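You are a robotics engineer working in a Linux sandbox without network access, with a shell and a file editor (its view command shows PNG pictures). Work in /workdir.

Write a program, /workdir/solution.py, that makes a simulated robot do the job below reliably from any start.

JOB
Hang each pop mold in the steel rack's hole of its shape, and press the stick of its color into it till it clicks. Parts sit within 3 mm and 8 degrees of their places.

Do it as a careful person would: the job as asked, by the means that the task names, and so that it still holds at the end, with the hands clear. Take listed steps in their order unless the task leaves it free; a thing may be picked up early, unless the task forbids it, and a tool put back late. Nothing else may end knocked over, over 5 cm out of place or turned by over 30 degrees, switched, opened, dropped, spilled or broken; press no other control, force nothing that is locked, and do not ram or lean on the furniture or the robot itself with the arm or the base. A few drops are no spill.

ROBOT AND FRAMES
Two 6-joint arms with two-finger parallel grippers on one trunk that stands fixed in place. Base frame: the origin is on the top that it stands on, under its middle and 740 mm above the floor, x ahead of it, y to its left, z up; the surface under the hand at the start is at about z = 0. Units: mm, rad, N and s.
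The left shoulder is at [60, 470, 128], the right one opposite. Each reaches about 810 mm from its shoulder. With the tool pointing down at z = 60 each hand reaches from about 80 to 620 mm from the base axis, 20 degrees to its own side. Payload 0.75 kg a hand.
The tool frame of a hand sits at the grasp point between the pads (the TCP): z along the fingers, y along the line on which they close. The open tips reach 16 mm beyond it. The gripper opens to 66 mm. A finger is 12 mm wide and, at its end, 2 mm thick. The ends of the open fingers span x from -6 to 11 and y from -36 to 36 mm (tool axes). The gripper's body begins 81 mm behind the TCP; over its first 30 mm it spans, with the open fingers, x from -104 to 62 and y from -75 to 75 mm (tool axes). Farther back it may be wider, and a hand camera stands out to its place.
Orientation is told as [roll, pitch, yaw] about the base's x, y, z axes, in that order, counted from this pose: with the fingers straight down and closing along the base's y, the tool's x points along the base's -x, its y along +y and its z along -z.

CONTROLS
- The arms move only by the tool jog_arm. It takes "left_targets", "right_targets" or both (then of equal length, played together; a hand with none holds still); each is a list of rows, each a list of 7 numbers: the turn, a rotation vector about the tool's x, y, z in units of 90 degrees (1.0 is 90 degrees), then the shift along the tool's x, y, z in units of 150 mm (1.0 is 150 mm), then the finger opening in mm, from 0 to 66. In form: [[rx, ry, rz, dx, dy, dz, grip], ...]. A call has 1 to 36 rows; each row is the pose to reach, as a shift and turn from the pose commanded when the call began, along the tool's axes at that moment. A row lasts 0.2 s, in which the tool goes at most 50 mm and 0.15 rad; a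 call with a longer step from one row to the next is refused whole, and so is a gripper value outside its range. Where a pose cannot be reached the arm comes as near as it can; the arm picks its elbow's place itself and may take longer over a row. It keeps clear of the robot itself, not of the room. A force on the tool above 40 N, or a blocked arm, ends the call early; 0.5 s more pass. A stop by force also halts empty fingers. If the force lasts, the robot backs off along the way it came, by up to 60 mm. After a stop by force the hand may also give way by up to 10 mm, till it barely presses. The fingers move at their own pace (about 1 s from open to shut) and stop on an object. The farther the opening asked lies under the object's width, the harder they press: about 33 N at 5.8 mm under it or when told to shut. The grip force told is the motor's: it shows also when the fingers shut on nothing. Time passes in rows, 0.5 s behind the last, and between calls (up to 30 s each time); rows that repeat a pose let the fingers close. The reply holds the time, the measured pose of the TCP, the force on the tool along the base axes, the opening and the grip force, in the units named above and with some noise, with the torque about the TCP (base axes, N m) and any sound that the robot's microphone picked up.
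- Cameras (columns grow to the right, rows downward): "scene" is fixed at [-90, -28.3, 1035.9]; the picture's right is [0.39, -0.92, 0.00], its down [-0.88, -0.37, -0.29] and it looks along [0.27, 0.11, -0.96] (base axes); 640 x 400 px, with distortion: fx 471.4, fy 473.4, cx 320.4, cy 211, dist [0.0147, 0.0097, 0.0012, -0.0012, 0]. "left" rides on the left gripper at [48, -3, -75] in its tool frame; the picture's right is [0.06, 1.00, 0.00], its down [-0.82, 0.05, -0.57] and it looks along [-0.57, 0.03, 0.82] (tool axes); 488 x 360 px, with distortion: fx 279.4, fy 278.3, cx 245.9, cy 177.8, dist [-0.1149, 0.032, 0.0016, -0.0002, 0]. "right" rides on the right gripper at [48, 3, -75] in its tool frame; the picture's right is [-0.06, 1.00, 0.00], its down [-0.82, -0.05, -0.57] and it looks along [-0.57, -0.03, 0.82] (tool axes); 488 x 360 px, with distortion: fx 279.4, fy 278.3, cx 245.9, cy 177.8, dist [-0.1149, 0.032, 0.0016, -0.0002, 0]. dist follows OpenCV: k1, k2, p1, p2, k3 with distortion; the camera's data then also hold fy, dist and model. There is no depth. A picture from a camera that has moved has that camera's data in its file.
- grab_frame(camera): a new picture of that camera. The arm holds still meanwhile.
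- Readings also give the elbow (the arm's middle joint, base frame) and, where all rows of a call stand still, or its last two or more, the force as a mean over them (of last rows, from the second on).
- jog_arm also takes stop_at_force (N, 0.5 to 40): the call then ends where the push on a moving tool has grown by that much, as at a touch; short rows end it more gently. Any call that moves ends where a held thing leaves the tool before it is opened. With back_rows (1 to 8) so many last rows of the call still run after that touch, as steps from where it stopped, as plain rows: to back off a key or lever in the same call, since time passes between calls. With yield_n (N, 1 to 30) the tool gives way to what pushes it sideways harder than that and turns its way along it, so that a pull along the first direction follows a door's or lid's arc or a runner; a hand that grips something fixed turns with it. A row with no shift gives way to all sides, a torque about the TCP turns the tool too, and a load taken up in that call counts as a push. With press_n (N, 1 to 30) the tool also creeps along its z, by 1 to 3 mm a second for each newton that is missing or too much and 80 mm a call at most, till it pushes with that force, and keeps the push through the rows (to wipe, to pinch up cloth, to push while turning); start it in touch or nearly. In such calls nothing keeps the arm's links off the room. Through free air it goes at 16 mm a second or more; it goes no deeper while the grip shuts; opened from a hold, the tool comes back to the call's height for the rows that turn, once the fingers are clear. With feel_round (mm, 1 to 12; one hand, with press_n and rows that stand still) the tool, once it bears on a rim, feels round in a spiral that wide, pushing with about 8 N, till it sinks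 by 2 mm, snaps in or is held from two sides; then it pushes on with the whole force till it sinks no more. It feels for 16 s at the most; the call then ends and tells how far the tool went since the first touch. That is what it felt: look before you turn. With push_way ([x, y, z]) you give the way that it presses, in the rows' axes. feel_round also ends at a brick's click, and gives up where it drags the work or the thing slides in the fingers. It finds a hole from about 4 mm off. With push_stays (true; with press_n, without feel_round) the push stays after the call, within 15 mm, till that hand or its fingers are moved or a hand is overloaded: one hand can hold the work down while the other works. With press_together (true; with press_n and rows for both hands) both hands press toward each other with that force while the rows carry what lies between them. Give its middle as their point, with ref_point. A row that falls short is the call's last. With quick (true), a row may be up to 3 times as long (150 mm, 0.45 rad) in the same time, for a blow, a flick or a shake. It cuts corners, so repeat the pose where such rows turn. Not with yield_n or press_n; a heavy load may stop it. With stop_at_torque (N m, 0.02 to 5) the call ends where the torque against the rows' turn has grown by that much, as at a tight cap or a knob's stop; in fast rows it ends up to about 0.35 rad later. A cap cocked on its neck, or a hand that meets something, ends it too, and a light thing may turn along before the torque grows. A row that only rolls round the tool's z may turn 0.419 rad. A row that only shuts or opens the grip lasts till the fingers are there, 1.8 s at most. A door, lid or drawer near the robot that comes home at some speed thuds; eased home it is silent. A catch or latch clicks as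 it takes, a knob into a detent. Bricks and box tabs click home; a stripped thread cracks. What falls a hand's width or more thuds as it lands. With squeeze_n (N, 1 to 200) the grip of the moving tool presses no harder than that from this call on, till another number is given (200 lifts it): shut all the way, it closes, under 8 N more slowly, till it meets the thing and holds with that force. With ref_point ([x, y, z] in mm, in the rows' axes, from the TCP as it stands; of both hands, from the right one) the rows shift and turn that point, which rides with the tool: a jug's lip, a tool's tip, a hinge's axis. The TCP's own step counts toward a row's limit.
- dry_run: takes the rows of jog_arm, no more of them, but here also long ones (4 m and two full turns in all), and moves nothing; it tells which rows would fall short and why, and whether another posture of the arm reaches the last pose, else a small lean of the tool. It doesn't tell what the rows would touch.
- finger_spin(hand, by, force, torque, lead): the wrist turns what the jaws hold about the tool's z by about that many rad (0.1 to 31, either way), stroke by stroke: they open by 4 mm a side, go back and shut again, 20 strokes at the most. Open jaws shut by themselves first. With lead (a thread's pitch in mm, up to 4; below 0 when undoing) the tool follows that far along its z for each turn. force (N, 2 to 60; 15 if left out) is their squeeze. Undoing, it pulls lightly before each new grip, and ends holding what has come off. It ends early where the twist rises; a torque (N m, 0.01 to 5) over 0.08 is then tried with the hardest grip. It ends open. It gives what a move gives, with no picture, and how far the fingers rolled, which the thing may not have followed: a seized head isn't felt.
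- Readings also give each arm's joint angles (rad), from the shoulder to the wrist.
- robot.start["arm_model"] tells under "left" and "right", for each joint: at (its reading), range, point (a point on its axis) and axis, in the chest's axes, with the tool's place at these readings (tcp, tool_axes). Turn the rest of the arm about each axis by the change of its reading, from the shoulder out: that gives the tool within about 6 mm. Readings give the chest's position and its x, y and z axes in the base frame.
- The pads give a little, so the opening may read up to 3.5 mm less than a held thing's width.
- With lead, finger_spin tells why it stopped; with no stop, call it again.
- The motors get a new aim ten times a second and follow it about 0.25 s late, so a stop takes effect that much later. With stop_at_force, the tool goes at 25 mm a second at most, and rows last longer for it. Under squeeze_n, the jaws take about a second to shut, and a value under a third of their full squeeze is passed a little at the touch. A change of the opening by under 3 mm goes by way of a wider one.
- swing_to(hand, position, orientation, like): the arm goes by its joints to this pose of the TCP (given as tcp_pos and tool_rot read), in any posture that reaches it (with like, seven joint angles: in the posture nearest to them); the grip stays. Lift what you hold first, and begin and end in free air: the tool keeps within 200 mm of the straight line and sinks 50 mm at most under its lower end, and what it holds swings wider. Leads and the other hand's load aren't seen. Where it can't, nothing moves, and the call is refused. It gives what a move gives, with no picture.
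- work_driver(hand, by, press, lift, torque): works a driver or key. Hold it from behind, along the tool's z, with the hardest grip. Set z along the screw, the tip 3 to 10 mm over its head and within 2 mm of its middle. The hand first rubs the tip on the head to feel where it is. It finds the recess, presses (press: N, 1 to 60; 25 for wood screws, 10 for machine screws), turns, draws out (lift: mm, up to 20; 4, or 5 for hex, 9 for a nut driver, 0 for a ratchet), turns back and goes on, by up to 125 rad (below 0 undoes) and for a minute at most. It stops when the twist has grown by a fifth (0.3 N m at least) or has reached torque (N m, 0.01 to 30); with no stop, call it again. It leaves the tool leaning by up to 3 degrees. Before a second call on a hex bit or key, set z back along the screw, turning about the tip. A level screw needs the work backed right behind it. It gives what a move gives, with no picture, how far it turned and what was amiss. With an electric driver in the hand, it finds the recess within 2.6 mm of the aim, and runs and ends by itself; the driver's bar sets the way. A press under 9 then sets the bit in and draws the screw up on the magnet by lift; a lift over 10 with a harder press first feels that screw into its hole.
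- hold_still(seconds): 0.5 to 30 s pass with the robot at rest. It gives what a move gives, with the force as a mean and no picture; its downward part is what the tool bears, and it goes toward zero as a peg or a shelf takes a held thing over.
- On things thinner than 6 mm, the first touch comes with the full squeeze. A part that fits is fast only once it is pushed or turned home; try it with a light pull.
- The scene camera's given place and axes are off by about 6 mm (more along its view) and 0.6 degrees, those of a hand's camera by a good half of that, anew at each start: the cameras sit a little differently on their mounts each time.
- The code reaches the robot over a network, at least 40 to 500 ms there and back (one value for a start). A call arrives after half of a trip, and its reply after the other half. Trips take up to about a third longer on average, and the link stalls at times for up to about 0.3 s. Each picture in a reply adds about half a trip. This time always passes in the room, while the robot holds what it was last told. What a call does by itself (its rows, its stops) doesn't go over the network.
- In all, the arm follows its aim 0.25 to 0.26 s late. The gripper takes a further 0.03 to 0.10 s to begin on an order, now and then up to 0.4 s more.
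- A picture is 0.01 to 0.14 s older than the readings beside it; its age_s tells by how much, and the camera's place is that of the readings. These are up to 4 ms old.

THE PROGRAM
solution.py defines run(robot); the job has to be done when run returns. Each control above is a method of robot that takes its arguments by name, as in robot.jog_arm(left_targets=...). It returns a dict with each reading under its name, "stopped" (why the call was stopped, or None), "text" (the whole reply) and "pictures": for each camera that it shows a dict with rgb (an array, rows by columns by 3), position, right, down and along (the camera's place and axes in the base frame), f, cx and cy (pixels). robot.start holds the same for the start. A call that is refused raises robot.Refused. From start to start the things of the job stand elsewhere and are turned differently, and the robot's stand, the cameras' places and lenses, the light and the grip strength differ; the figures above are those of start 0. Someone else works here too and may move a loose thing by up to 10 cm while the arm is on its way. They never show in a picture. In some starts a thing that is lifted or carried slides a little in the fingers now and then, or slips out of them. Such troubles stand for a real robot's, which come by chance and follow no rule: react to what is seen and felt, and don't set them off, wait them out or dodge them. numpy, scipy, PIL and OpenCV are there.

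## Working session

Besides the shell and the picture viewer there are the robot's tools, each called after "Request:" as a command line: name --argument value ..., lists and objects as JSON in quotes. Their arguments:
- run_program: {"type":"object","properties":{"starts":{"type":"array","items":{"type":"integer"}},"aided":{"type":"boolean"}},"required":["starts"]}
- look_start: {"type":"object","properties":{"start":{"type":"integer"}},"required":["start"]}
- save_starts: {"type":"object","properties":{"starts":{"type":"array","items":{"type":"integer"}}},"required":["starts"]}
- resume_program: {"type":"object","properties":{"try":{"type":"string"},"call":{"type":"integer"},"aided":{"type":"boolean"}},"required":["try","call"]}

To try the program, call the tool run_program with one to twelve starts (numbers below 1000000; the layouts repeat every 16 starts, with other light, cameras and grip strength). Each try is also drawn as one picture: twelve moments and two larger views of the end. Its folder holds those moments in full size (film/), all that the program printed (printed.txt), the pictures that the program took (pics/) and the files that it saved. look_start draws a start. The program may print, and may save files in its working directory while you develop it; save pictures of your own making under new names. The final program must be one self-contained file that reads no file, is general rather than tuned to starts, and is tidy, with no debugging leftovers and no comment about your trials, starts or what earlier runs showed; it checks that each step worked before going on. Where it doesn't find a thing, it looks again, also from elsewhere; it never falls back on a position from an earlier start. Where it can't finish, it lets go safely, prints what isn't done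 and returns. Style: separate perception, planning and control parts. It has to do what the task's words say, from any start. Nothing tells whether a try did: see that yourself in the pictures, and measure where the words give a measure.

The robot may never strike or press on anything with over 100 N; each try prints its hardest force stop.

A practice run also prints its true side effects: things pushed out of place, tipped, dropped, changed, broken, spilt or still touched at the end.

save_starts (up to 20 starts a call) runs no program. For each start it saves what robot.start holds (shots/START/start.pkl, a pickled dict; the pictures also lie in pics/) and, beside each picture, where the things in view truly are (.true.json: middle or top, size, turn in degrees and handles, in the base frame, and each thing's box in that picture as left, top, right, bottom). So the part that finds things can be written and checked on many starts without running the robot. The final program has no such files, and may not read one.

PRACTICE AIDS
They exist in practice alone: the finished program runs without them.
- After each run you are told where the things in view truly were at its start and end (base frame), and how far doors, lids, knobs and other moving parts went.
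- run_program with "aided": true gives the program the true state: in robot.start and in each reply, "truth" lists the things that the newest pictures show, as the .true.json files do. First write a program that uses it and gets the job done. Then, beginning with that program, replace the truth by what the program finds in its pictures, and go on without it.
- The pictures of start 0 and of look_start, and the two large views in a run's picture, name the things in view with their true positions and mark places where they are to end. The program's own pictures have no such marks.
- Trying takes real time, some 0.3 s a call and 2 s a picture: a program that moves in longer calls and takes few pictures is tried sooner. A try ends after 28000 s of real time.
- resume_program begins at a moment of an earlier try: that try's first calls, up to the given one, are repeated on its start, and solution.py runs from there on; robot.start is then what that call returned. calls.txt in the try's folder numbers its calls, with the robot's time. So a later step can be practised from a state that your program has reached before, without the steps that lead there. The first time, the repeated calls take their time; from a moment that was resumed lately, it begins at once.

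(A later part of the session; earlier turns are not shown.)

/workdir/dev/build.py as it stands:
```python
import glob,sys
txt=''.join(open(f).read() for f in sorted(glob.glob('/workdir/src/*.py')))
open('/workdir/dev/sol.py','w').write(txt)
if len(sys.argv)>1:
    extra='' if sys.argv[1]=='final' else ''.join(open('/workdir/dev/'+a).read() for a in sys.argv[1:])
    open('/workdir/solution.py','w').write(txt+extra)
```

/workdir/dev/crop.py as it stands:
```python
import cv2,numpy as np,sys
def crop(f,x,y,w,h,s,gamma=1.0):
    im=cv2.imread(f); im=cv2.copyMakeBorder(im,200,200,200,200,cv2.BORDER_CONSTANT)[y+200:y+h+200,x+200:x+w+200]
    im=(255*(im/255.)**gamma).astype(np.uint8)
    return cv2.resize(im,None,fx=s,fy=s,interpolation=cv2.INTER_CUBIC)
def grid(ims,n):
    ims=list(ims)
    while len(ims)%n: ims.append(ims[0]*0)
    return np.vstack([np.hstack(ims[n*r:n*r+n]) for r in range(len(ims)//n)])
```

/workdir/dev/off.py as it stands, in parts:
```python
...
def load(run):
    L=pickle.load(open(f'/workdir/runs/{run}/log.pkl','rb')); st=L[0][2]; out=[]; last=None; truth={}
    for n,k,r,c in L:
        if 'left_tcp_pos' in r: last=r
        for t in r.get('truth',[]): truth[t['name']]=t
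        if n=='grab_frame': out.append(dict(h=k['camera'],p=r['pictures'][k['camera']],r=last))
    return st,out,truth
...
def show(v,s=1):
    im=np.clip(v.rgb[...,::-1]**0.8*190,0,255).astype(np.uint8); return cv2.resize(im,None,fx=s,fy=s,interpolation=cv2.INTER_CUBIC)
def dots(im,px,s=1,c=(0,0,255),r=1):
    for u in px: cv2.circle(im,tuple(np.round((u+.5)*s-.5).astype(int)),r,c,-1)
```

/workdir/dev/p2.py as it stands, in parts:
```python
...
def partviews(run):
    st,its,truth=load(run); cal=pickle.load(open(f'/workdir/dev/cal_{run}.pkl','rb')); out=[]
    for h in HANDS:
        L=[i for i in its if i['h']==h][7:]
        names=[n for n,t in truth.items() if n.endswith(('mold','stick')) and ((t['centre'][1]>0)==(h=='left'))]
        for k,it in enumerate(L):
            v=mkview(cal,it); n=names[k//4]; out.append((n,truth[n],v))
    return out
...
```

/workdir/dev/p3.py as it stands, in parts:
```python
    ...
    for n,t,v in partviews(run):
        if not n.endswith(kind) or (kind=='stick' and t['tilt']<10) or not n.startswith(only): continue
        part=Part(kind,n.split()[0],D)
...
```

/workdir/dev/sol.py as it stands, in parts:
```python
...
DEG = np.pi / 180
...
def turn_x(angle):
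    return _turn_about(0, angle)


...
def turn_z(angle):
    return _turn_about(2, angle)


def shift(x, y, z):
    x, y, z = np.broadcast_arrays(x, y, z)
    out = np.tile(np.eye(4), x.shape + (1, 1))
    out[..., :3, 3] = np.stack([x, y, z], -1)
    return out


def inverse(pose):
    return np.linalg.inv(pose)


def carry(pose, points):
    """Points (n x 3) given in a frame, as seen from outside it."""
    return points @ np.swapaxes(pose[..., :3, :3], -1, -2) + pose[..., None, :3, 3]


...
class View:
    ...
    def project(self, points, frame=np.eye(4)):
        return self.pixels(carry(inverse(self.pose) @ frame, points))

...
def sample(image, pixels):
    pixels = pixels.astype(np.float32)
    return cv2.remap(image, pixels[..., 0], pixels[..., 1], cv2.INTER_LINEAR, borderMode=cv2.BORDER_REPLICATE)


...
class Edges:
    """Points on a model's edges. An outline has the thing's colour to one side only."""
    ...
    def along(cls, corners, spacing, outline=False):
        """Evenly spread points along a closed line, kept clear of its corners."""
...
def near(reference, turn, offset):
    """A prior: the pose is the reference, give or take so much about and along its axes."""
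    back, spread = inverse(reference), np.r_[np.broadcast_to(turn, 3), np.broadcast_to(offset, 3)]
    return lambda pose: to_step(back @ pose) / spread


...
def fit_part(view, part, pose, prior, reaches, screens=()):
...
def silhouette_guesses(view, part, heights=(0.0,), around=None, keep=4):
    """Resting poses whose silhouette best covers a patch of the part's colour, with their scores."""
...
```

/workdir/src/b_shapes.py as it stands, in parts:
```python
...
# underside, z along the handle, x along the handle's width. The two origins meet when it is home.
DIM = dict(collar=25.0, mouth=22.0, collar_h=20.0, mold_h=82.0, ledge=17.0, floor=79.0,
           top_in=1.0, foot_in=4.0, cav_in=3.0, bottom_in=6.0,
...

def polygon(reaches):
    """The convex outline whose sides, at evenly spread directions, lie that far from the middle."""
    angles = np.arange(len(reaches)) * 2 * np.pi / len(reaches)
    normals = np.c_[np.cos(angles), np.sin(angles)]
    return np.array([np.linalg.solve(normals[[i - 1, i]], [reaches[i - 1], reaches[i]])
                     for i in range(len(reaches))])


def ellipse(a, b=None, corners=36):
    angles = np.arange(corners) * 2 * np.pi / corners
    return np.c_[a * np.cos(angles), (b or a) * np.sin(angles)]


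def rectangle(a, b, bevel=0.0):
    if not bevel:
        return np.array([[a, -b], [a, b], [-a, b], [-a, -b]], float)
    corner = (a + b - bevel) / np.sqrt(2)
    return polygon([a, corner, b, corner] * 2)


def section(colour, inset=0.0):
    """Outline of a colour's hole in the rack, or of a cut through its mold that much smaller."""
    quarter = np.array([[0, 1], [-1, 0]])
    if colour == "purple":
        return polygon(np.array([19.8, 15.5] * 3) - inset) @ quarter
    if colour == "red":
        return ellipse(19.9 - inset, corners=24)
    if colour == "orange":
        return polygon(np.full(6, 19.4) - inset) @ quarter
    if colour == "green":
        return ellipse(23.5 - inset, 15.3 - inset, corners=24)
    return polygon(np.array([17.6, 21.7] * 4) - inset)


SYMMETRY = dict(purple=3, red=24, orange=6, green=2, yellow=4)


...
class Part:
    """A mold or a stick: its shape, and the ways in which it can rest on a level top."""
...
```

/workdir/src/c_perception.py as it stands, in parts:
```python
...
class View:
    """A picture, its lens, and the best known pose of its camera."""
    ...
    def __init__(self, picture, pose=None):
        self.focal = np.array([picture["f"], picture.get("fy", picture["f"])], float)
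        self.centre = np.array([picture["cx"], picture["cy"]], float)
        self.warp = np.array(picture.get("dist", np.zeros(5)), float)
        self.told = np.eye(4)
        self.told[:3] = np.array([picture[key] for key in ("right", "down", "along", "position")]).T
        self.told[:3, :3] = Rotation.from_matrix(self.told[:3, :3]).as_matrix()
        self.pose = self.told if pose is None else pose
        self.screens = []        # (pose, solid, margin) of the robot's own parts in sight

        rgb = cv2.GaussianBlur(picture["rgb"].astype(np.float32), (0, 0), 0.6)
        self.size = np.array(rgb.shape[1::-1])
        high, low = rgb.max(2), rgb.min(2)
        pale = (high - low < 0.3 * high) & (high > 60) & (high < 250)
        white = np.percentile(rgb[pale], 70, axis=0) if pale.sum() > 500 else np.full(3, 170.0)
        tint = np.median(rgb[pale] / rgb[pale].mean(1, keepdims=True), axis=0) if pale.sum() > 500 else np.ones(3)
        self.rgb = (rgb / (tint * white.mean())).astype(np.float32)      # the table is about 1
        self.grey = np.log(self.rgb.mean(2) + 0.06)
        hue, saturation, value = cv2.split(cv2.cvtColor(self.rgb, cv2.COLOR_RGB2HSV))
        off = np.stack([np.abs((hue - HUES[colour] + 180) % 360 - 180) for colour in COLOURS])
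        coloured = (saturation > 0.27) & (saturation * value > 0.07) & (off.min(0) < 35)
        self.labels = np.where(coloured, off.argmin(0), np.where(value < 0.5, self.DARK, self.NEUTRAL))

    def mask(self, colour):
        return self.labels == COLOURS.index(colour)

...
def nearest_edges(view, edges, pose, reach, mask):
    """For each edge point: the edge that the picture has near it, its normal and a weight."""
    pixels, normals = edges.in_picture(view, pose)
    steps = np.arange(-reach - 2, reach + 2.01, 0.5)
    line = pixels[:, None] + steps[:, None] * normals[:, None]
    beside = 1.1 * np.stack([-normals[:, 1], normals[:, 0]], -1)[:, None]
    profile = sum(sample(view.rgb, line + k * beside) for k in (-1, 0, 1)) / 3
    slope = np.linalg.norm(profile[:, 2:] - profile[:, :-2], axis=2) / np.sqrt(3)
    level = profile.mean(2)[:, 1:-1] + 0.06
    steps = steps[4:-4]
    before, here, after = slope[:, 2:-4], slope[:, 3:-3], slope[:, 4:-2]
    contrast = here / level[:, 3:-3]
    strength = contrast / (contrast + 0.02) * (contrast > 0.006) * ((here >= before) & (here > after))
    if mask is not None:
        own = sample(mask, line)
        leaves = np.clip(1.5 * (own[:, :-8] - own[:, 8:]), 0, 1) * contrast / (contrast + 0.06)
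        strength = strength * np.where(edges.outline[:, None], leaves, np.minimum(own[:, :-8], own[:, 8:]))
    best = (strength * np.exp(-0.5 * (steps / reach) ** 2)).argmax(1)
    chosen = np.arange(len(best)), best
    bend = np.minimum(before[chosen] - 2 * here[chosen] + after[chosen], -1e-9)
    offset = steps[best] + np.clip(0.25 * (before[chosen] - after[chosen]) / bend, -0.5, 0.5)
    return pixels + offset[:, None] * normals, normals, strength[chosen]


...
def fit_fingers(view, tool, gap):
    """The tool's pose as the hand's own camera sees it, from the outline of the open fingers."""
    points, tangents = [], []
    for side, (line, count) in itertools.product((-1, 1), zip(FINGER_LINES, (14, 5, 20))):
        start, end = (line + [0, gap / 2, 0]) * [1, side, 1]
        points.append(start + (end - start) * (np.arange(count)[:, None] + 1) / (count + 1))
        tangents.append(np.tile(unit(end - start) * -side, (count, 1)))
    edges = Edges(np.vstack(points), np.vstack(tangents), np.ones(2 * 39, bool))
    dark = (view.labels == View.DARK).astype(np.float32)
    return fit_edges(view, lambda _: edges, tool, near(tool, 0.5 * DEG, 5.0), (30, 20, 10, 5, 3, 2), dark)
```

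View /workdir/view/a.png

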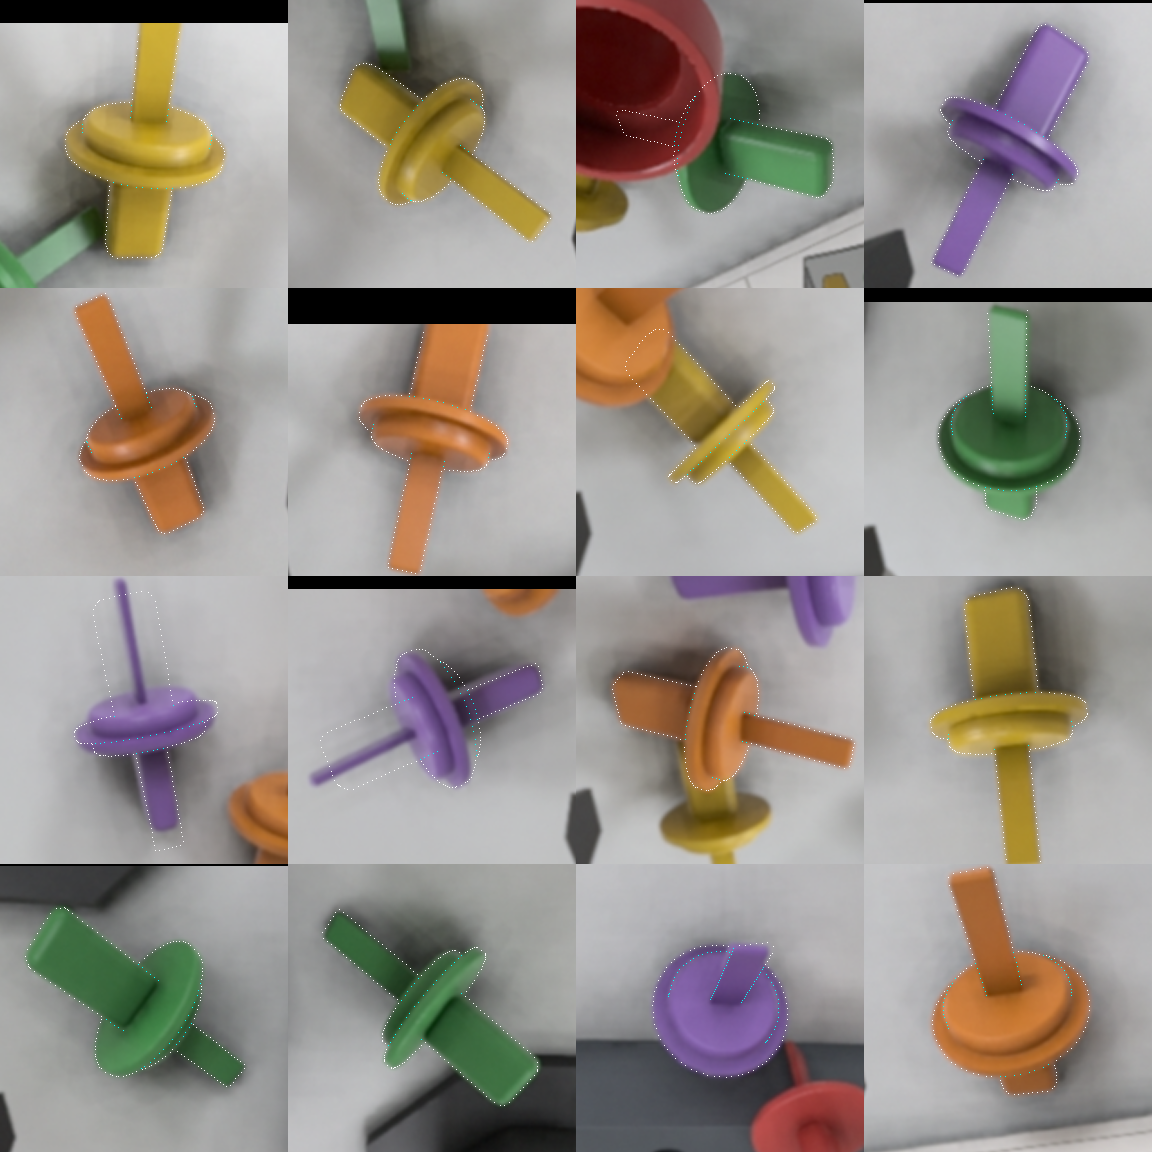

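```bash
cd /workdir/dev && python3 p3.py mold mouth,collar_h,ledge,floor,top_in,foot_in,cav_in,bottom_in "dict(collar_h=18,top_in=1.5,foot_in=4,cav_in=3.5,bottom_in=6)"
```

```text
0.7 {'mouth': 21.87, 'collar_h': 18.09, 'ledge': 16.68, 'floor': 79.47, 'top_in': 0.97, 'foot_in': 4.06, 'cav_in': 3.75, 'bottom_in': 5.61}
0.72 {'mouth': 21.86, 'collar_h': 18.12, 'ledge': 16.35, 'floor': 79.47, 'top_in': 0.9, 'foot_in': 4.02, 'cav_in': 3.91, 'bottom_in': 5.42}
0.73 {'mouth': 21.86, 'collar_h': 18.12, 'ledge': 16.11, 'floor': 79.71, 'top_in': 0.88, 'foot_in': 3.99, 'cav_in': 4.01, 'bottom_in': 5.38}
0.73 {'mouth': 21.86, 'collar_h': 18.15, 'ledge': 15.9, 'floor': 79.96, 'top_in': 0.9, 'foot_in': 3.95, 'cav_in': 4.09, 'bottom_in': 5.36}
0.74 {'mouth': 21.86, 'collar_h': 18.15, 'ledge': 15.77, 'floor': 79.99, 'top_in': 0.95, 'foot_in': 3.92, 'cav_in': 4.13, 'bottom_in': 5.44}
0.74 {'mouth': 21.86, 'collar_h': 18.15, 'ledge': 15.66, 'floor': 80.12, 'top_in': 0.94, 'foot_in': 3.9, 'cav_in': 4.17, 'bottom_in': 5.49}
0.74 {'mouth': 21.85, 'collar_h': 18.15, 'ledge': 15.61, 'floor': 80.26, 'top_in': 0.94, 'foot_in': 3.9, 'cav_in': 4.2, 'bottom_in': 5.53}
('red pop mold', 0, (348.0, 154.0, 41.0)) [346.78 162.1   40.92   0.41   5.17] [0.2  0.28 0.09 0.13 5.54] [ 8.  3. 10. -4.]
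('yellow pop mold', 0, (42.0, 204.0, 41.0)) [ 40.53 203.97  42.67   0.69  14.52] [0.32 0.61 0.14 0.57 1.34] [15. 14. 11. 15.]
('green pop mold', 0, (197.0, 461.0, 41.0)) [186.99 463.66  42.34   3.77  12.25] [1.75 1.49 0.72 2.26 2.62] [13. 12.  6. 12.]
('purple pop mold', 0, (362.0, 257.0, 41.0)) [358.47 265.19  41.12   0.71  88.97] [0.41 0.42 0.27 0.24 2.9 ] [87. 92. 91. 85.]
('orange pop mold', 0, (341.0, 393.0, 41.0)) [333.69 399.79  40.77   0.72  44.19] [ 0.45  0.52  0.24  0.38 23.88] [ 45. -11.  43.  45.]
('red pop mold', 0, (176.0, 307.0, 41.0)) [173.01 305.89  41.61   0.7    7.67] [0.11 0.11 0.3  0.4  5.97] [ 3. 19.  9.  6.]
('yellow pop mold', 0, (263.0, 173.0, 41.0)) [259.78 171.8   41.96   0.55  46.49] [0.4  0.29 0.22 0.23 5.97] [47. 47. 33. 46.]
('green pop mold', 0, (306.0, 471.0, 41.0)) [302.78 470.96  40.66   1.75 111.4 ] [ 0.25  0.75  0.47  1.15 58.89] [124.  99. 133. -14.]
('purple pop mold', 0, (317.0, 256.0, 41.0)) [314.59 254.23  41.28   2.49  26.79] [1.49 0.77 0.39 1.31 4.09] [28. 25. 19. 29.]
('orange pop mold', 82, (207.0, 382.0, 21.0)) [204.81 381.26  20.11  81.84  85.38] [ 2.51  1.79  3.64  2.36 91.7 ] [  85.   86. -122.   98.]
('red pop mold', 0, (25.0, 290.0, 41.0)) [ 30.09 289.66  41.14   0.78   9.3 ] [0.35 0.2  0.1  0.26 2.66] [ 9. 13.  6. 10.]
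('yellow pop mold', 0, (31.0, 213.0, 41.0)) [ 30.35 151.54  10.11  72.56  -3.8 ] [  2.44  10.57   5.15   3.7  172.07] [-176.  168.]
```

View /workdir/view/a.png

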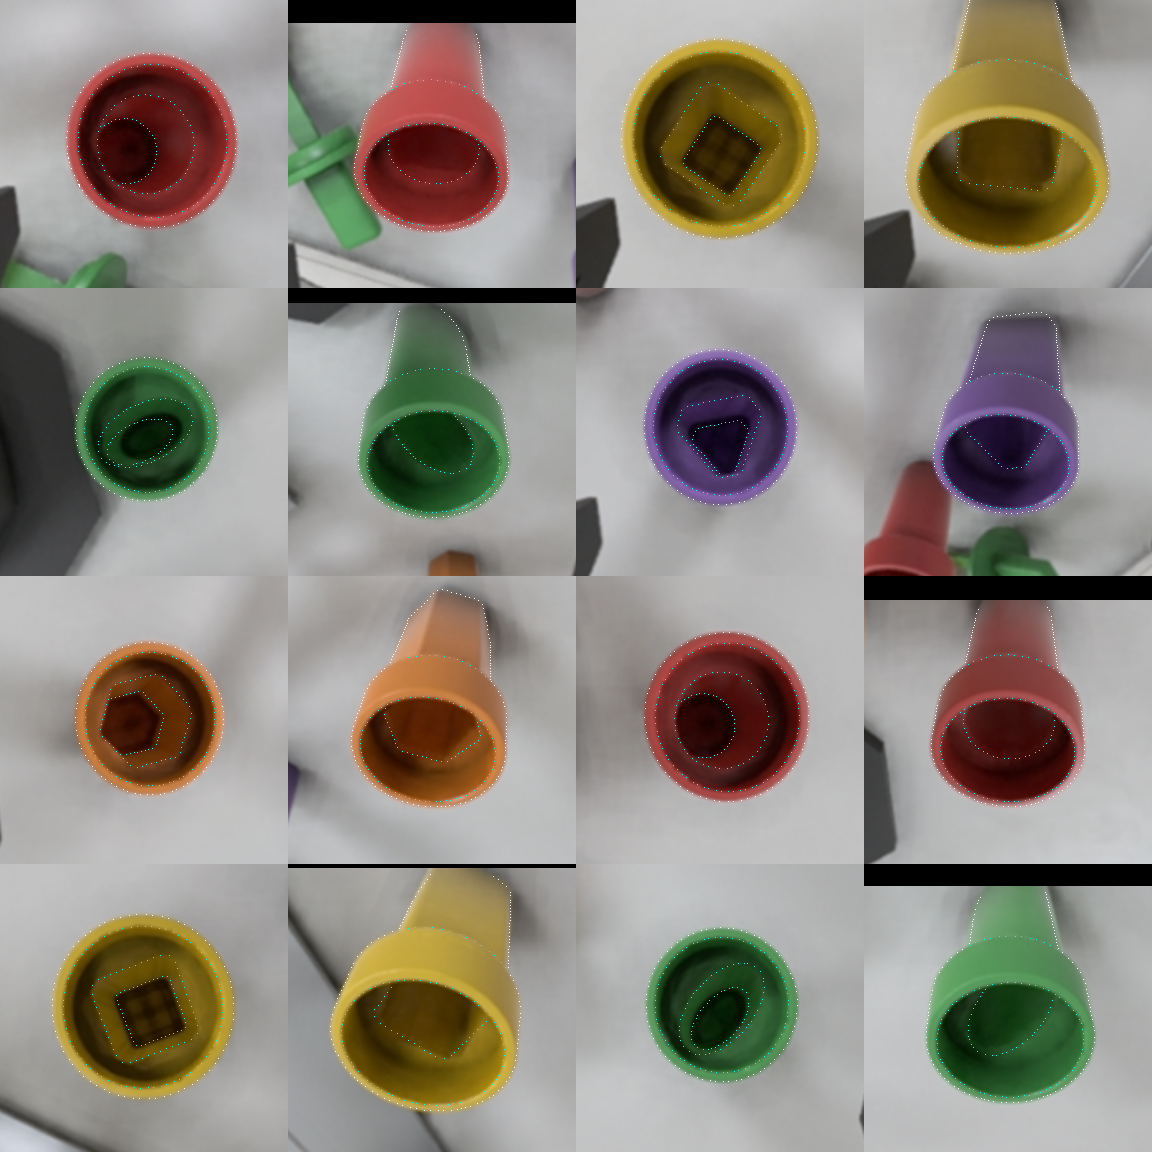

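```bash
cd /workdir && python3 - <<'E'
s=open('src/b_shapes.py').read()
a=s.index('def section(');b=s.index('SYMMETRY =')
s=s[:a]+'''def section(colour, inset=0.0):
    """Outline of a colour's hole in the rack, or of a cut through its mold that much smaller."""
    quarter = np.array([[0, 1], [-1, 0]])
    i, j = np.broadcast_to(inset, 2)
    if colour == "purple":
        return polygon(np.array([19.8 - i, 15.5 - j] * 3)) @ quarter
    if colour == "red":
        return ellipse(19.9 - i, corners=24)
    if colour == "orange":
        return polygon(np.full(6, 19.4) - i) @ quarter
    if colour == "green":
        return ellipse(23.5 - i, 15.3 - j, corners=24)
    return polygon(np.array([17.6 - i, 21.7 - j] * 4))


'''+s[b:]
for k in ('top_in','foot_in','cav_in','bottom_in'):
    s=s.replace(f'd["{k}"]',f'(d["{k}"], d["{k}2"])')
a=s.index('DIM = dict');b=s.index('def polygon')
s=s[:a]+'''DIM = dict(collar=25.0, mouth=21.9, collar_h=18.0, mold_h=82.0, ledge=15.5, floor=80.0,
           top_in=1.0, foot_in=3.9, cav_in=4.0, bottom_in=5.5, top_in2=1.0, foot_in2=3.9, cav_in2=4.0, bottom_in2=5.5,
           cap=27.0, cap_h=4.0, plug=21.5, plug_h=6.0, hw=10.8, ht=6.3, handle=45.8, bw=5.85, bt=1.4, blade=49.8, fil=2.5)


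'''+s[b:]
open('src/b_shapes.py','w').write(s)
E
python3 dev/build.py; cd dev; sed -i "s/and 'x'//; s/if not n.endswith(kind) or/if (run=='007_start9' and n.startswith('yellow pop m')) or not n.endswith(kind) or/" p3.py
for c in purple red orange green yellow; do python3 p3.py mold top_in,foot_in,cav_in,bottom_in,top_in2,foot_in2,cav_in2,bottom_in2,ledge "{}" $c | tail -n +7; done
cat > p4.py <<'E'
from p2 import *
ims={}
for run in ['007_start7','007_start12']:
    for k,(n,t,v) in enumerate(partviews(run)):
        if not n.endswith('mold') or k%4 or t['tilt']>5: continue
        part=Part('mold',n.split()[0]); g=silhouette_guesses(v,part,around=(t['centre'],100))
        f=max([fit_part(v,part,g[0][1]@turn_z(a),near(g[0][1]@turn_z(a),[2*DEG,2*DEG,20*DEG],20),(8,6,4,3,2,2)) for a in np.arange(6)/6*2*np.pi/part.symmetry],key=lambda f:f.support)
        for j,line in enumerate(part.openings[1:]):
            a=np.arange(-150,150)/6; G=np.stack(np.broadcast_arrays(a[None],a[:,None],line[0,2]),-1)
            im=sample(v.grey,v.project(G,f.pose)); m=im[60:240,60:240]; im=cv2.cvtColor(np.clip((im-m.min())/(m.max()-m.min())*255,0,255).astype(np.uint8),cv2.COLOR_GRAY2BGR)
            dots(im,Edges.along(line,2).points[:,:2]*6+150,1,(0,255,255),0); ims.setdefault(n,[]).append(im)
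cv2.imwrite('/workdir/view/a.png',grid([im for L in ims.values() for im in (L+L)[:4]],4))
E
python3 p4.py
```

```text
0.79 {'top_in': -1.98, 'foot_in': 3.11, 'cav_in': 4.55, 'bottom_in': 3.32, 'top_in2': 2.61, 'foot_in2': 4.46, 'cav_in2': 3.64, 'bottom_in2': 4.58, 'ledge': 14.98}
('purple pop mold', 0, (362.0, 257.0, 41.0)) [358.13 264.88  40.95   0.47  86.32] [0.39 0.3  0.2  0.28 0.33] [86. 87. 86. 86.]
('purple pop mold', 0, (317.0, 256.0, 41.0)) [314.42 254.38  41.15   0.36  26.56] [0.22 0.18 0.27 0.16 0.17] [27. 26. 26. 27.]
0.85 {'top_in': -0.33, 'foot_in': 6.38, 'cav_in': 4.57, 'bottom_in': 5.61, 'top_in2': 1.01, 'foot_in2': 3.91, 'cav_in2': 4.01, 'bottom_in2': 5.51, 'ledge': 15.02}
('red pop mold', 0, (348.0, 154.0, 41.0)) [346.69 161.87  40.82   0.38  12.52] [0.25 0.26 0.1  0.27 3.28] [ 7. 13. 12. 16.]
('red pop mold', 0, (176.0, 307.0, 41.0)) [173.25 305.83  41.79   0.47   2.14] [0.25 0.29 0.17 0.21 4.16] [10. -0.  1.  3.]
('red pop mold', 0, (25.0, 290.0, 41.0)) [ 30.19 289.67  41.19   0.7    8.89] [0.27 0.18 0.14 0.17 4.34] [ 5.  4. 13. 13.]
0.77 {'top_in': 0.98, 'foot_in': 3.93, 'cav_in': 4.51, 'bottom_in': 3.52, 'top_in2': 1.0, 'foot_in2': 3.9, 'cav_in2': 4.0, 'bottom_in2': 5.5, 'ledge': 15.45}
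('orange pop mold', 0, (341.0, 393.0, 41.0)) [333.69 399.56  40.79   1.2   44.63] [0.53 0.59 0.14 0.41 0.68] [45. 44. 43. 45.]
('orange pop mold', 82, (207.0, 382.0, 21.0)) [204.75 381.27  20.15  82.03  84.49] [ 2.49  1.96  3.75  2.24 89.58] [  85.   86. -122.   84.]
0.76 {'top_in': 1.18, 'foot_in': 5.46, 'cav_in': 5.1, 'bottom_in': 3.33, 'top_in2': -0.9, 'foot_in2': 6.36, 'cav_in2': 3.74, 'bottom_in2': 3.81, 'ledge': 15.36}
('green pop mold', 0, (197.0, 461.0, 41.0)) [188.45 464.57  41.92   1.57  10.96] [0.69 0.82 0.29 0.36 1.12] [11. 12.  9. 11.]
('green pop mold', 0, (306.0, 471.0, 41.0)) [302.4  470.67  40.76   1.84 123.94] [0.69 0.47 0.23 0.96 2.49] [124. 122. 129. 124.]
0.76 {'top_in': 1.25, 'foot_in': 3.55, 'cav_in': 4.05, 'bottom_in': 2.63, 'top_in2': 0.68, 'foot_in2': 2.06, 'cav_in2': 4.8, 'bottom_in2': 0.91, 'ledge': 15.01}
('yellow pop mold', 0, (42.0, 204.0, 41.0)) [ 40.7  204.21  42.5    0.69  14.34] [0.38 0.55 0.12 0.72 1.4 ] [14. 15. 11. 14.]
('yellow pop mold', 0, (263.0, 173.0, 41.0)) [259.67 171.84  41.69   0.68  46.47] [0.37 0.27 0.19 0.29 0.18] [46. 47. 46. 47.]
```

View /workdir/view/a.png

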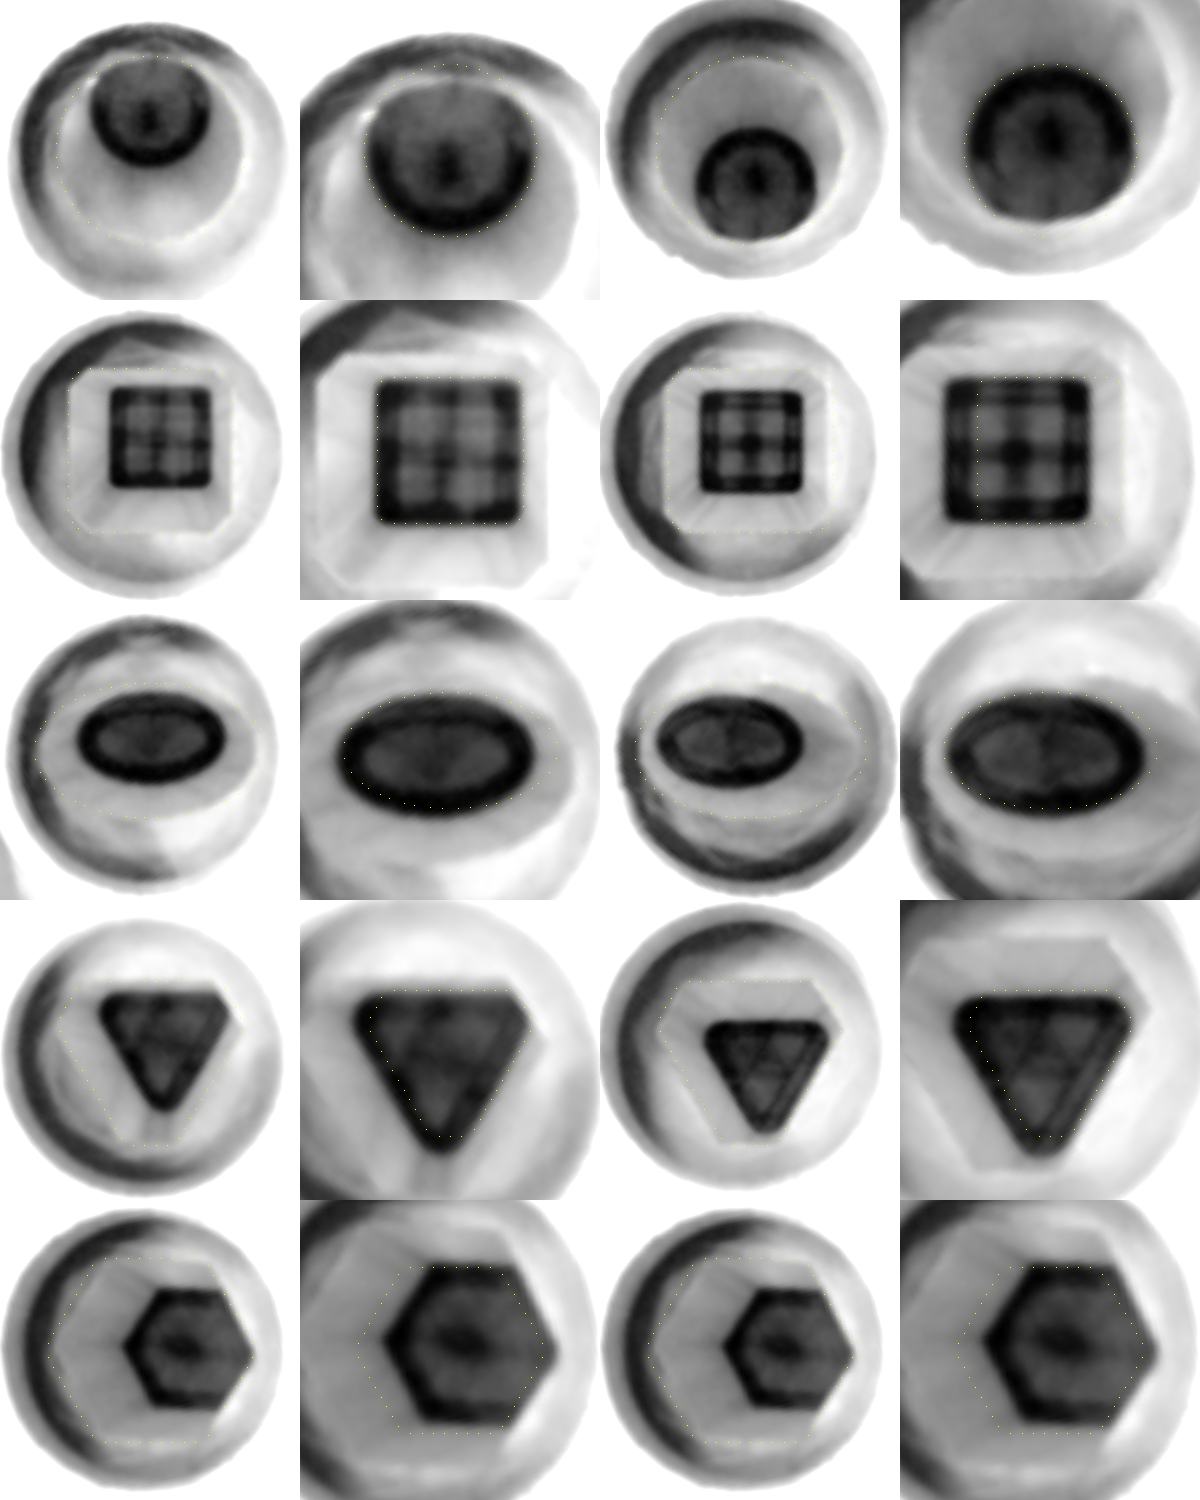

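```bash
cd /workdir && python3 - <<'E'
s=open('src/c_perception.py').read()
s=s.replace('''        own = sample(mask, line)
        leaves = np.clip(1.5 * (own[:, :-8] - own[:, 8:]), 0, 1) * contrast / (contrast + 0.06)
        strength = strength * np.where(edges.outline[:, None], leaves, np.minimum(own[:, :-8], own[:, 8:]))
''','''        own = sample(mask, line)
        shaded = np.maximum(own, sample(view.dark, line))
        leaves = np.clip(1.5 * (own[:, :-8] - own[:, 8:]), 0, 1) * contrast / (contrast + 0.06)
        strength = strength * np.where(edges.outline[:, None], leaves, np.minimum(shaded[:, :-8], shaded[:, 8:]))
''')
s=s.replace('''self.DARK, self.NEUTRAL))

''','''self.DARK, self.NEUTRAL))
        self.dark = (self.labels == self.DARK).astype(np.float32)

''')
s=s.replace('''    dark = (view.labels == View.DARK).astype(np.float32)
''','').replace("(30, 20, 10, 5, 3, 2), dark)","(30, 20, 10, 5, 3, 2), view.dark)")
open('src/c_perception.py','w').write(s)
E
python3 dev/build.py; cd dev
for c in purple red orange green yellow; do python3 p3.py mold top_in,foot_in,cav_in,bottom_in,top_in2,foot_in2,cav_in2,bottom_in2,floor "dict(ledge=15,cav_in=4.4,cav_in2=3.9,bottom_in=dict(purple=2.5,green=7).get('$c',5.7),bottom_in2=5.4)" $c | tail -n +7; done; python3 p4.py
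```

```text
0.84 {'top_in': -1.96, 'foot_in': 3.1, 'cav_in': 4.54, 'bottom_in': 3.49, 'top_in2': 2.63, 'foot_in2': 4.45, 'cav_in2': 3.64, 'bottom_in2': 4.65, 'floor': 79.44}
('purple pop mold', 0, (362.0, 257.0, 41.0)) [358.14 264.89  40.95   0.47  86.28] [0.4  0.3  0.2  0.27 0.35] [86. 87. 86. 86.]
('purple pop mold', 0, (317.0, 256.0, 41.0)) [314.48 254.46  41.15   0.35  26.58] [0.24 0.16 0.27 0.24 0.14] [27. 26. 26. 27.]
0.85 {'top_in': -0.29, 'foot_in': 6.39, 'cav_in': 4.57, 'bottom_in': 5.69, 'top_in2': 1.0, 'foot_in2': 3.9, 'cav_in2': 3.9, 'bottom_in2': 5.4, 'floor': 78.96}
('red pop mold', 0, (348.0, 154.0, 41.0)) [346.72 161.88  40.86   0.39   9.01] [0.27 0.29 0.12 0.35 2.87] [ 8. 13. 10.  6.]
('red pop mold', 0, (176.0, 307.0, 41.0)) [173.28 305.84  41.77   0.42   4.2 ] [0.24 0.29 0.18 0.18 3.45] [11.  5.  2.  4.]
('red pop mold', 0, (25.0, 290.0, 41.0)) [ 30.18 289.65  41.21   0.69   5.94] [0.24 0.17 0.14 0.2  4.1 ] [ 4.  3.  8. 14.]
0.77 {'top_in': 0.98, 'foot_in': 3.95, 'cav_in': 4.56, 'bottom_in': 4.55, 'top_in2': 1.0, 'foot_in2': 3.9, 'cav_in2': 3.9, 'bottom_in2': 5.4, 'floor': 70.91}
('orange pop mold', 0, (341.0, 393.0, 41.0)) [333.7  399.56  40.82   1.12  44.95] [ 0.54  0.38  0.22  0.25 26.27] [ 45. -16.  45.  45.]
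('orange pop mold', 82, (207.0, 382.0, 21.0)) [204.74 381.27  20.19  82.12  84.47] [ 2.52  1.92  3.7   2.22 89.67] [  85.   86. -122.   84.]
0.83 {'top_in': 1.65, 'foot_in': 5.98, 'cav_in': 5.2, 'bottom_in': 6.68, 'top_in2': -1.6, 'foot_in2': 6.84, 'cav_in2': 3.81, 'bottom_in2': 4.58, 'floor': 80.17}
('green pop mold', 0, (197.0, 461.0, 41.0)) [188.14 464.36  41.94   0.57  11.22] [0.13 0.55 0.23 0.23 0.47] [12. 11. 11. 11.]
('green pop mold', 0, (306.0, 471.0, 41.0)) [302.67 470.    40.97   0.58 125.27] [0.17 0.12 0.31 0.32 0.78] [125. 124. 126. 126.]
0.75 {'top_in': 1.25, 'foot_in': 3.54, 'cav_in': 4.06, 'bottom_in': 5.55, 'top_in2': 0.75, 'foot_in2': 2.03, 'cav_in2': 4.81, 'bottom_in2': 4.13, 'floor': 67.74}
('yellow pop mold', 0, (42.0, 204.0, 41.0)) [ 40.38 204.06  42.48   0.59  14.34] [0.32 0.19 0.11 0.19 1.4 ] [14. 15. 11. 14.]
('yellow pop mold', 0, (263.0, 173.0, 41.0)) [259.37 171.73  41.61   0.6   46.43] [0.32 0.41 0.19 0.54 0.2 ] [47. 46. 46. 46.]
```

View /workdir/view/a.png

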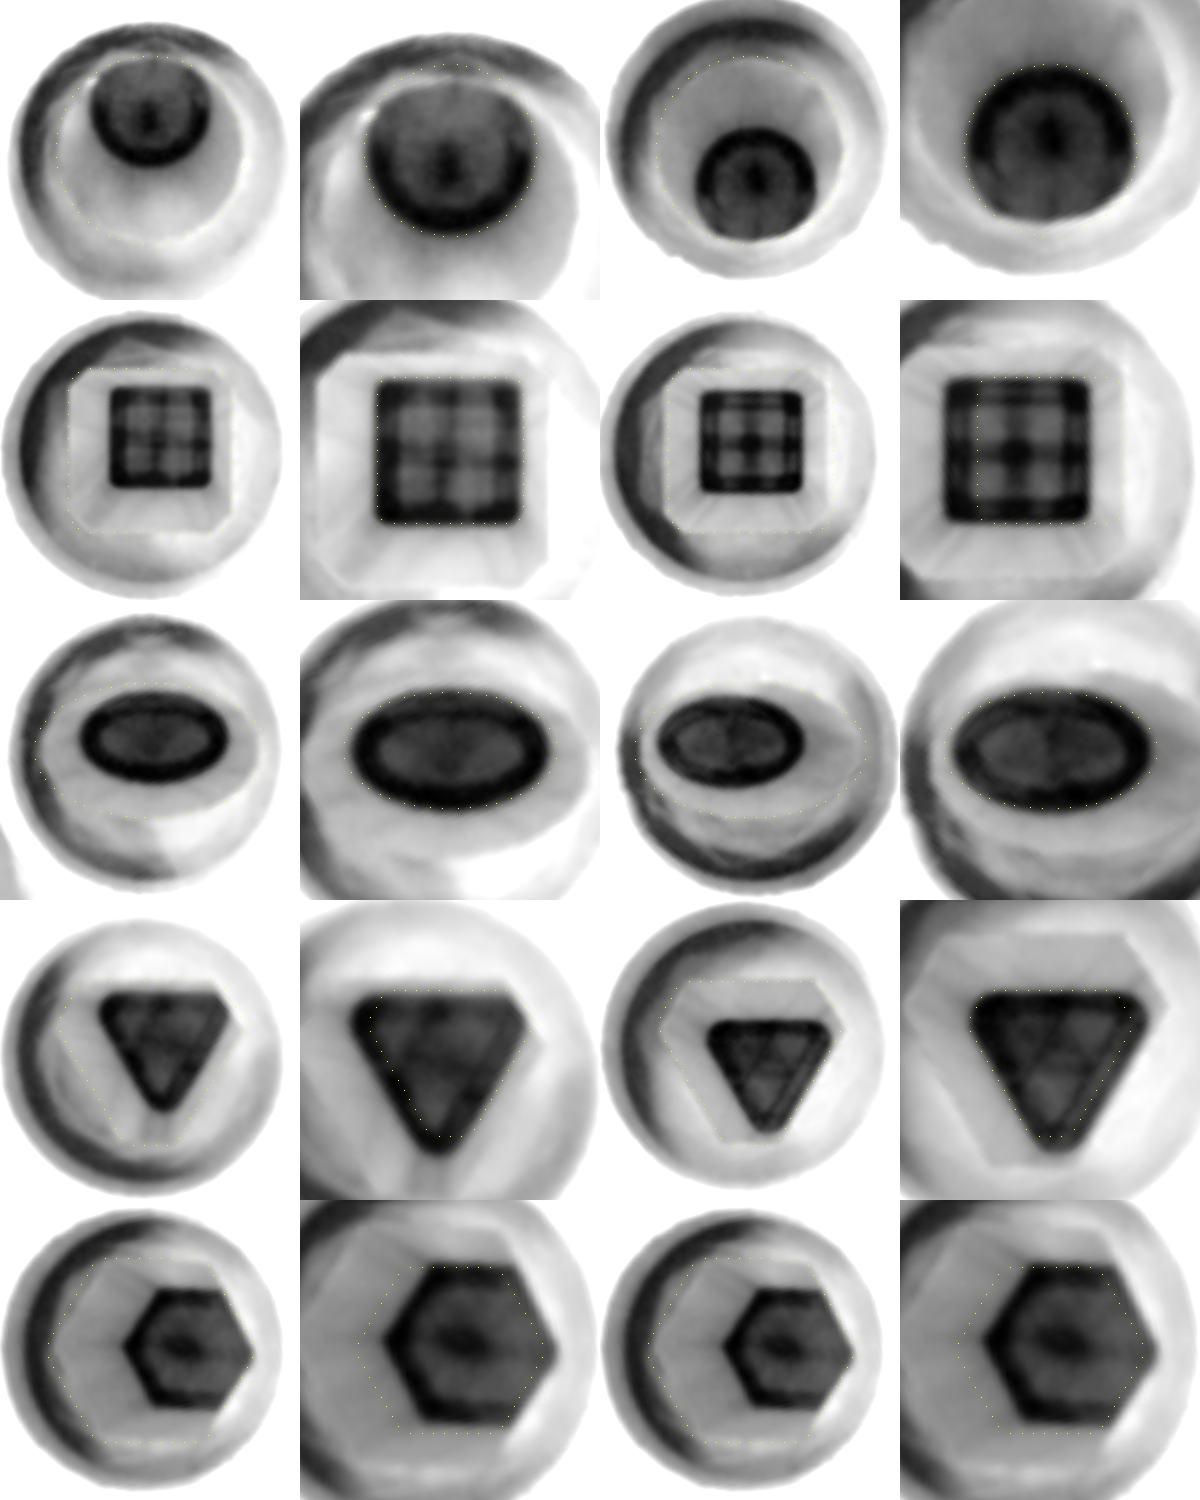

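```bash
cd /workdir/dev && cat > p5.py <<'E'
from off import *
import json
ims=[]
for s in [2,5,6,8,10,11,13,14]:
    st=pickle.load(open(f'/workdir/shots/{s}/start.pkl','rb')); v=View(st['pictures']['scene'])
    ims.append(show(v))
for run in ['007_start7','007_start12']:
    st,its,truth=load(run); ims.append(show(View(its[0]['p'])))
cv2.imwrite('/workdir/view/a.png',grid(ims,2))
E
python3 p5.py
```

```text
(no output)
```

View /workdir/view/a.png

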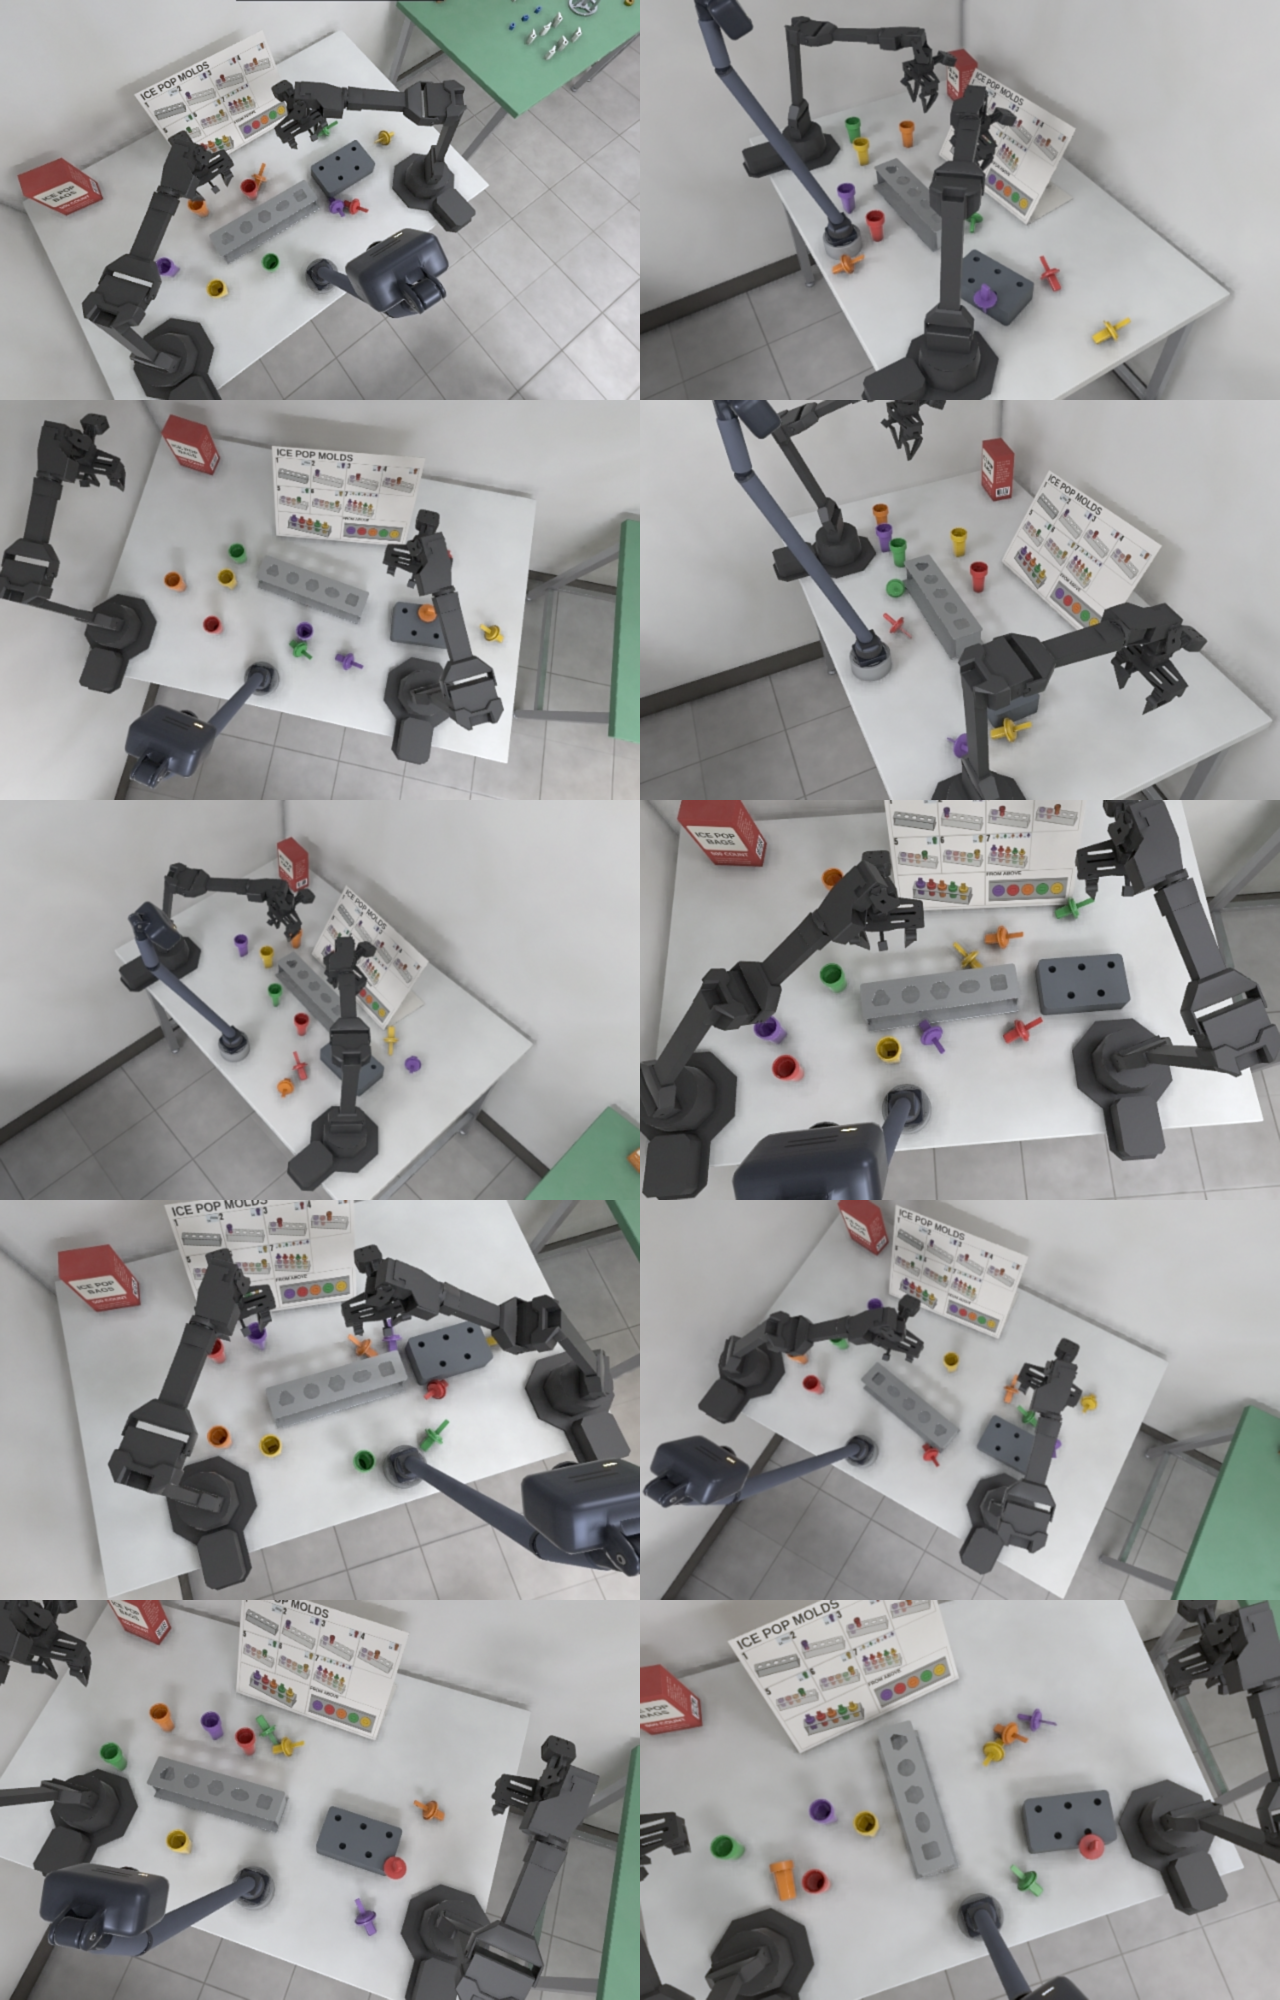

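```bash
cd /workdir/dev && cat > p6.py <<'E'
from off import *
import json
ims=[];ims2=[]
def T(s):
    D={}
    for c in ['scene','left','right']:
        for t in json.load(open(f'/workdir/shots/{s}/pics/000_{c}.true.json'))['things']: D[t['name']]=t
    return D
for s in [2,6,11,13,14,5]:
    st=pickle.load(open(f'/workdir/shots/{s}/start.pkl','rb')); v=View(st['pictures']['scene']); t=T(s)
    l=t['ice pop leaflet']; L=shift(*l['centre'][:2],0)@turn_z(l['yaw']*DEG)@shift(0,-96.5,0)@turn_x(-np.arccos(265/297))
    u=np.arange(-230,230.);w=np.arange(320,-20,-1.); G=np.stack(np.broadcast_arrays(u[None],0,w[:,None]),-1)
    im=sample(show(v),v.project(G,L)); cv2.rectangle(im,(20,23),(440,320),(0,0,255)); ims.append(im)
    l=t['drying block']; L=shift(*l['centre'][:2],52)@turn_z(l['yaw']*DEG)
    u=np.arange(-115,115.,.5);w=np.arange(85,-85,-.5); G=np.stack(np.broadcast_arrays(u[None],w[:,None],0),-1)
    im=sample(show(v),v.project(G,L)); cv2.rectangle(im,(40,54),(420,286),(0,0,255)); ims2.append(im)
cv2.imwrite('/workdir/view/a.png',grid(ims+ims2,3))
for s in range(16):
    t=T(s); c=t.get('pop bag carton'); l=t['ice pop leaflet']; Li=inverse(shift(*l['centre'][:2],0)@turn_z(l['yaw']*DEG)@shift(0,-96.5,0))
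    P=np.array([x['centre'] for n,x in t.items() if n.endswith(('mold','stick'))]); Q=carry(Li,P); 
    print(s,c and (c['centre'][:2],c['yaw'],np.linalg.norm(P[:,:2]-c['centre'][:2],axis=1).min().round()),'leaf',np.hypot(np.maximum(abs(Q[:,0])-210,0),np.minimum(Q[:,1],0)).min().round())
E
python3 p6.py
```

```text
0 None leaf 46.0
1 None leaf 101.0
2 None leaf 130.0
3 None leaf 105.0
4 None leaf 80.0
5 ([670.0, 490.0], -97.0, np.float64(343.0)) leaf 113.0
6 ([670.0, 390.0], -97.0, np.float64(389.0)) leaf 128.0
7 None leaf 89.0Traceback (most recent call last):
  File "/workdir/dev/p6.py", line 19, in <module>
    t=T(s); c=t.get('pop bag carton'); l=t['ice pop leaflet']; Li=inverse(shift(*l['centre'][:2],0)@turn_z(l['yaw']*DEG)@shift(0,-96.5,0))
                                         ~^^^^^^^^^^^^^^^^^^^
KeyError: 'ice pop leaflet'
```

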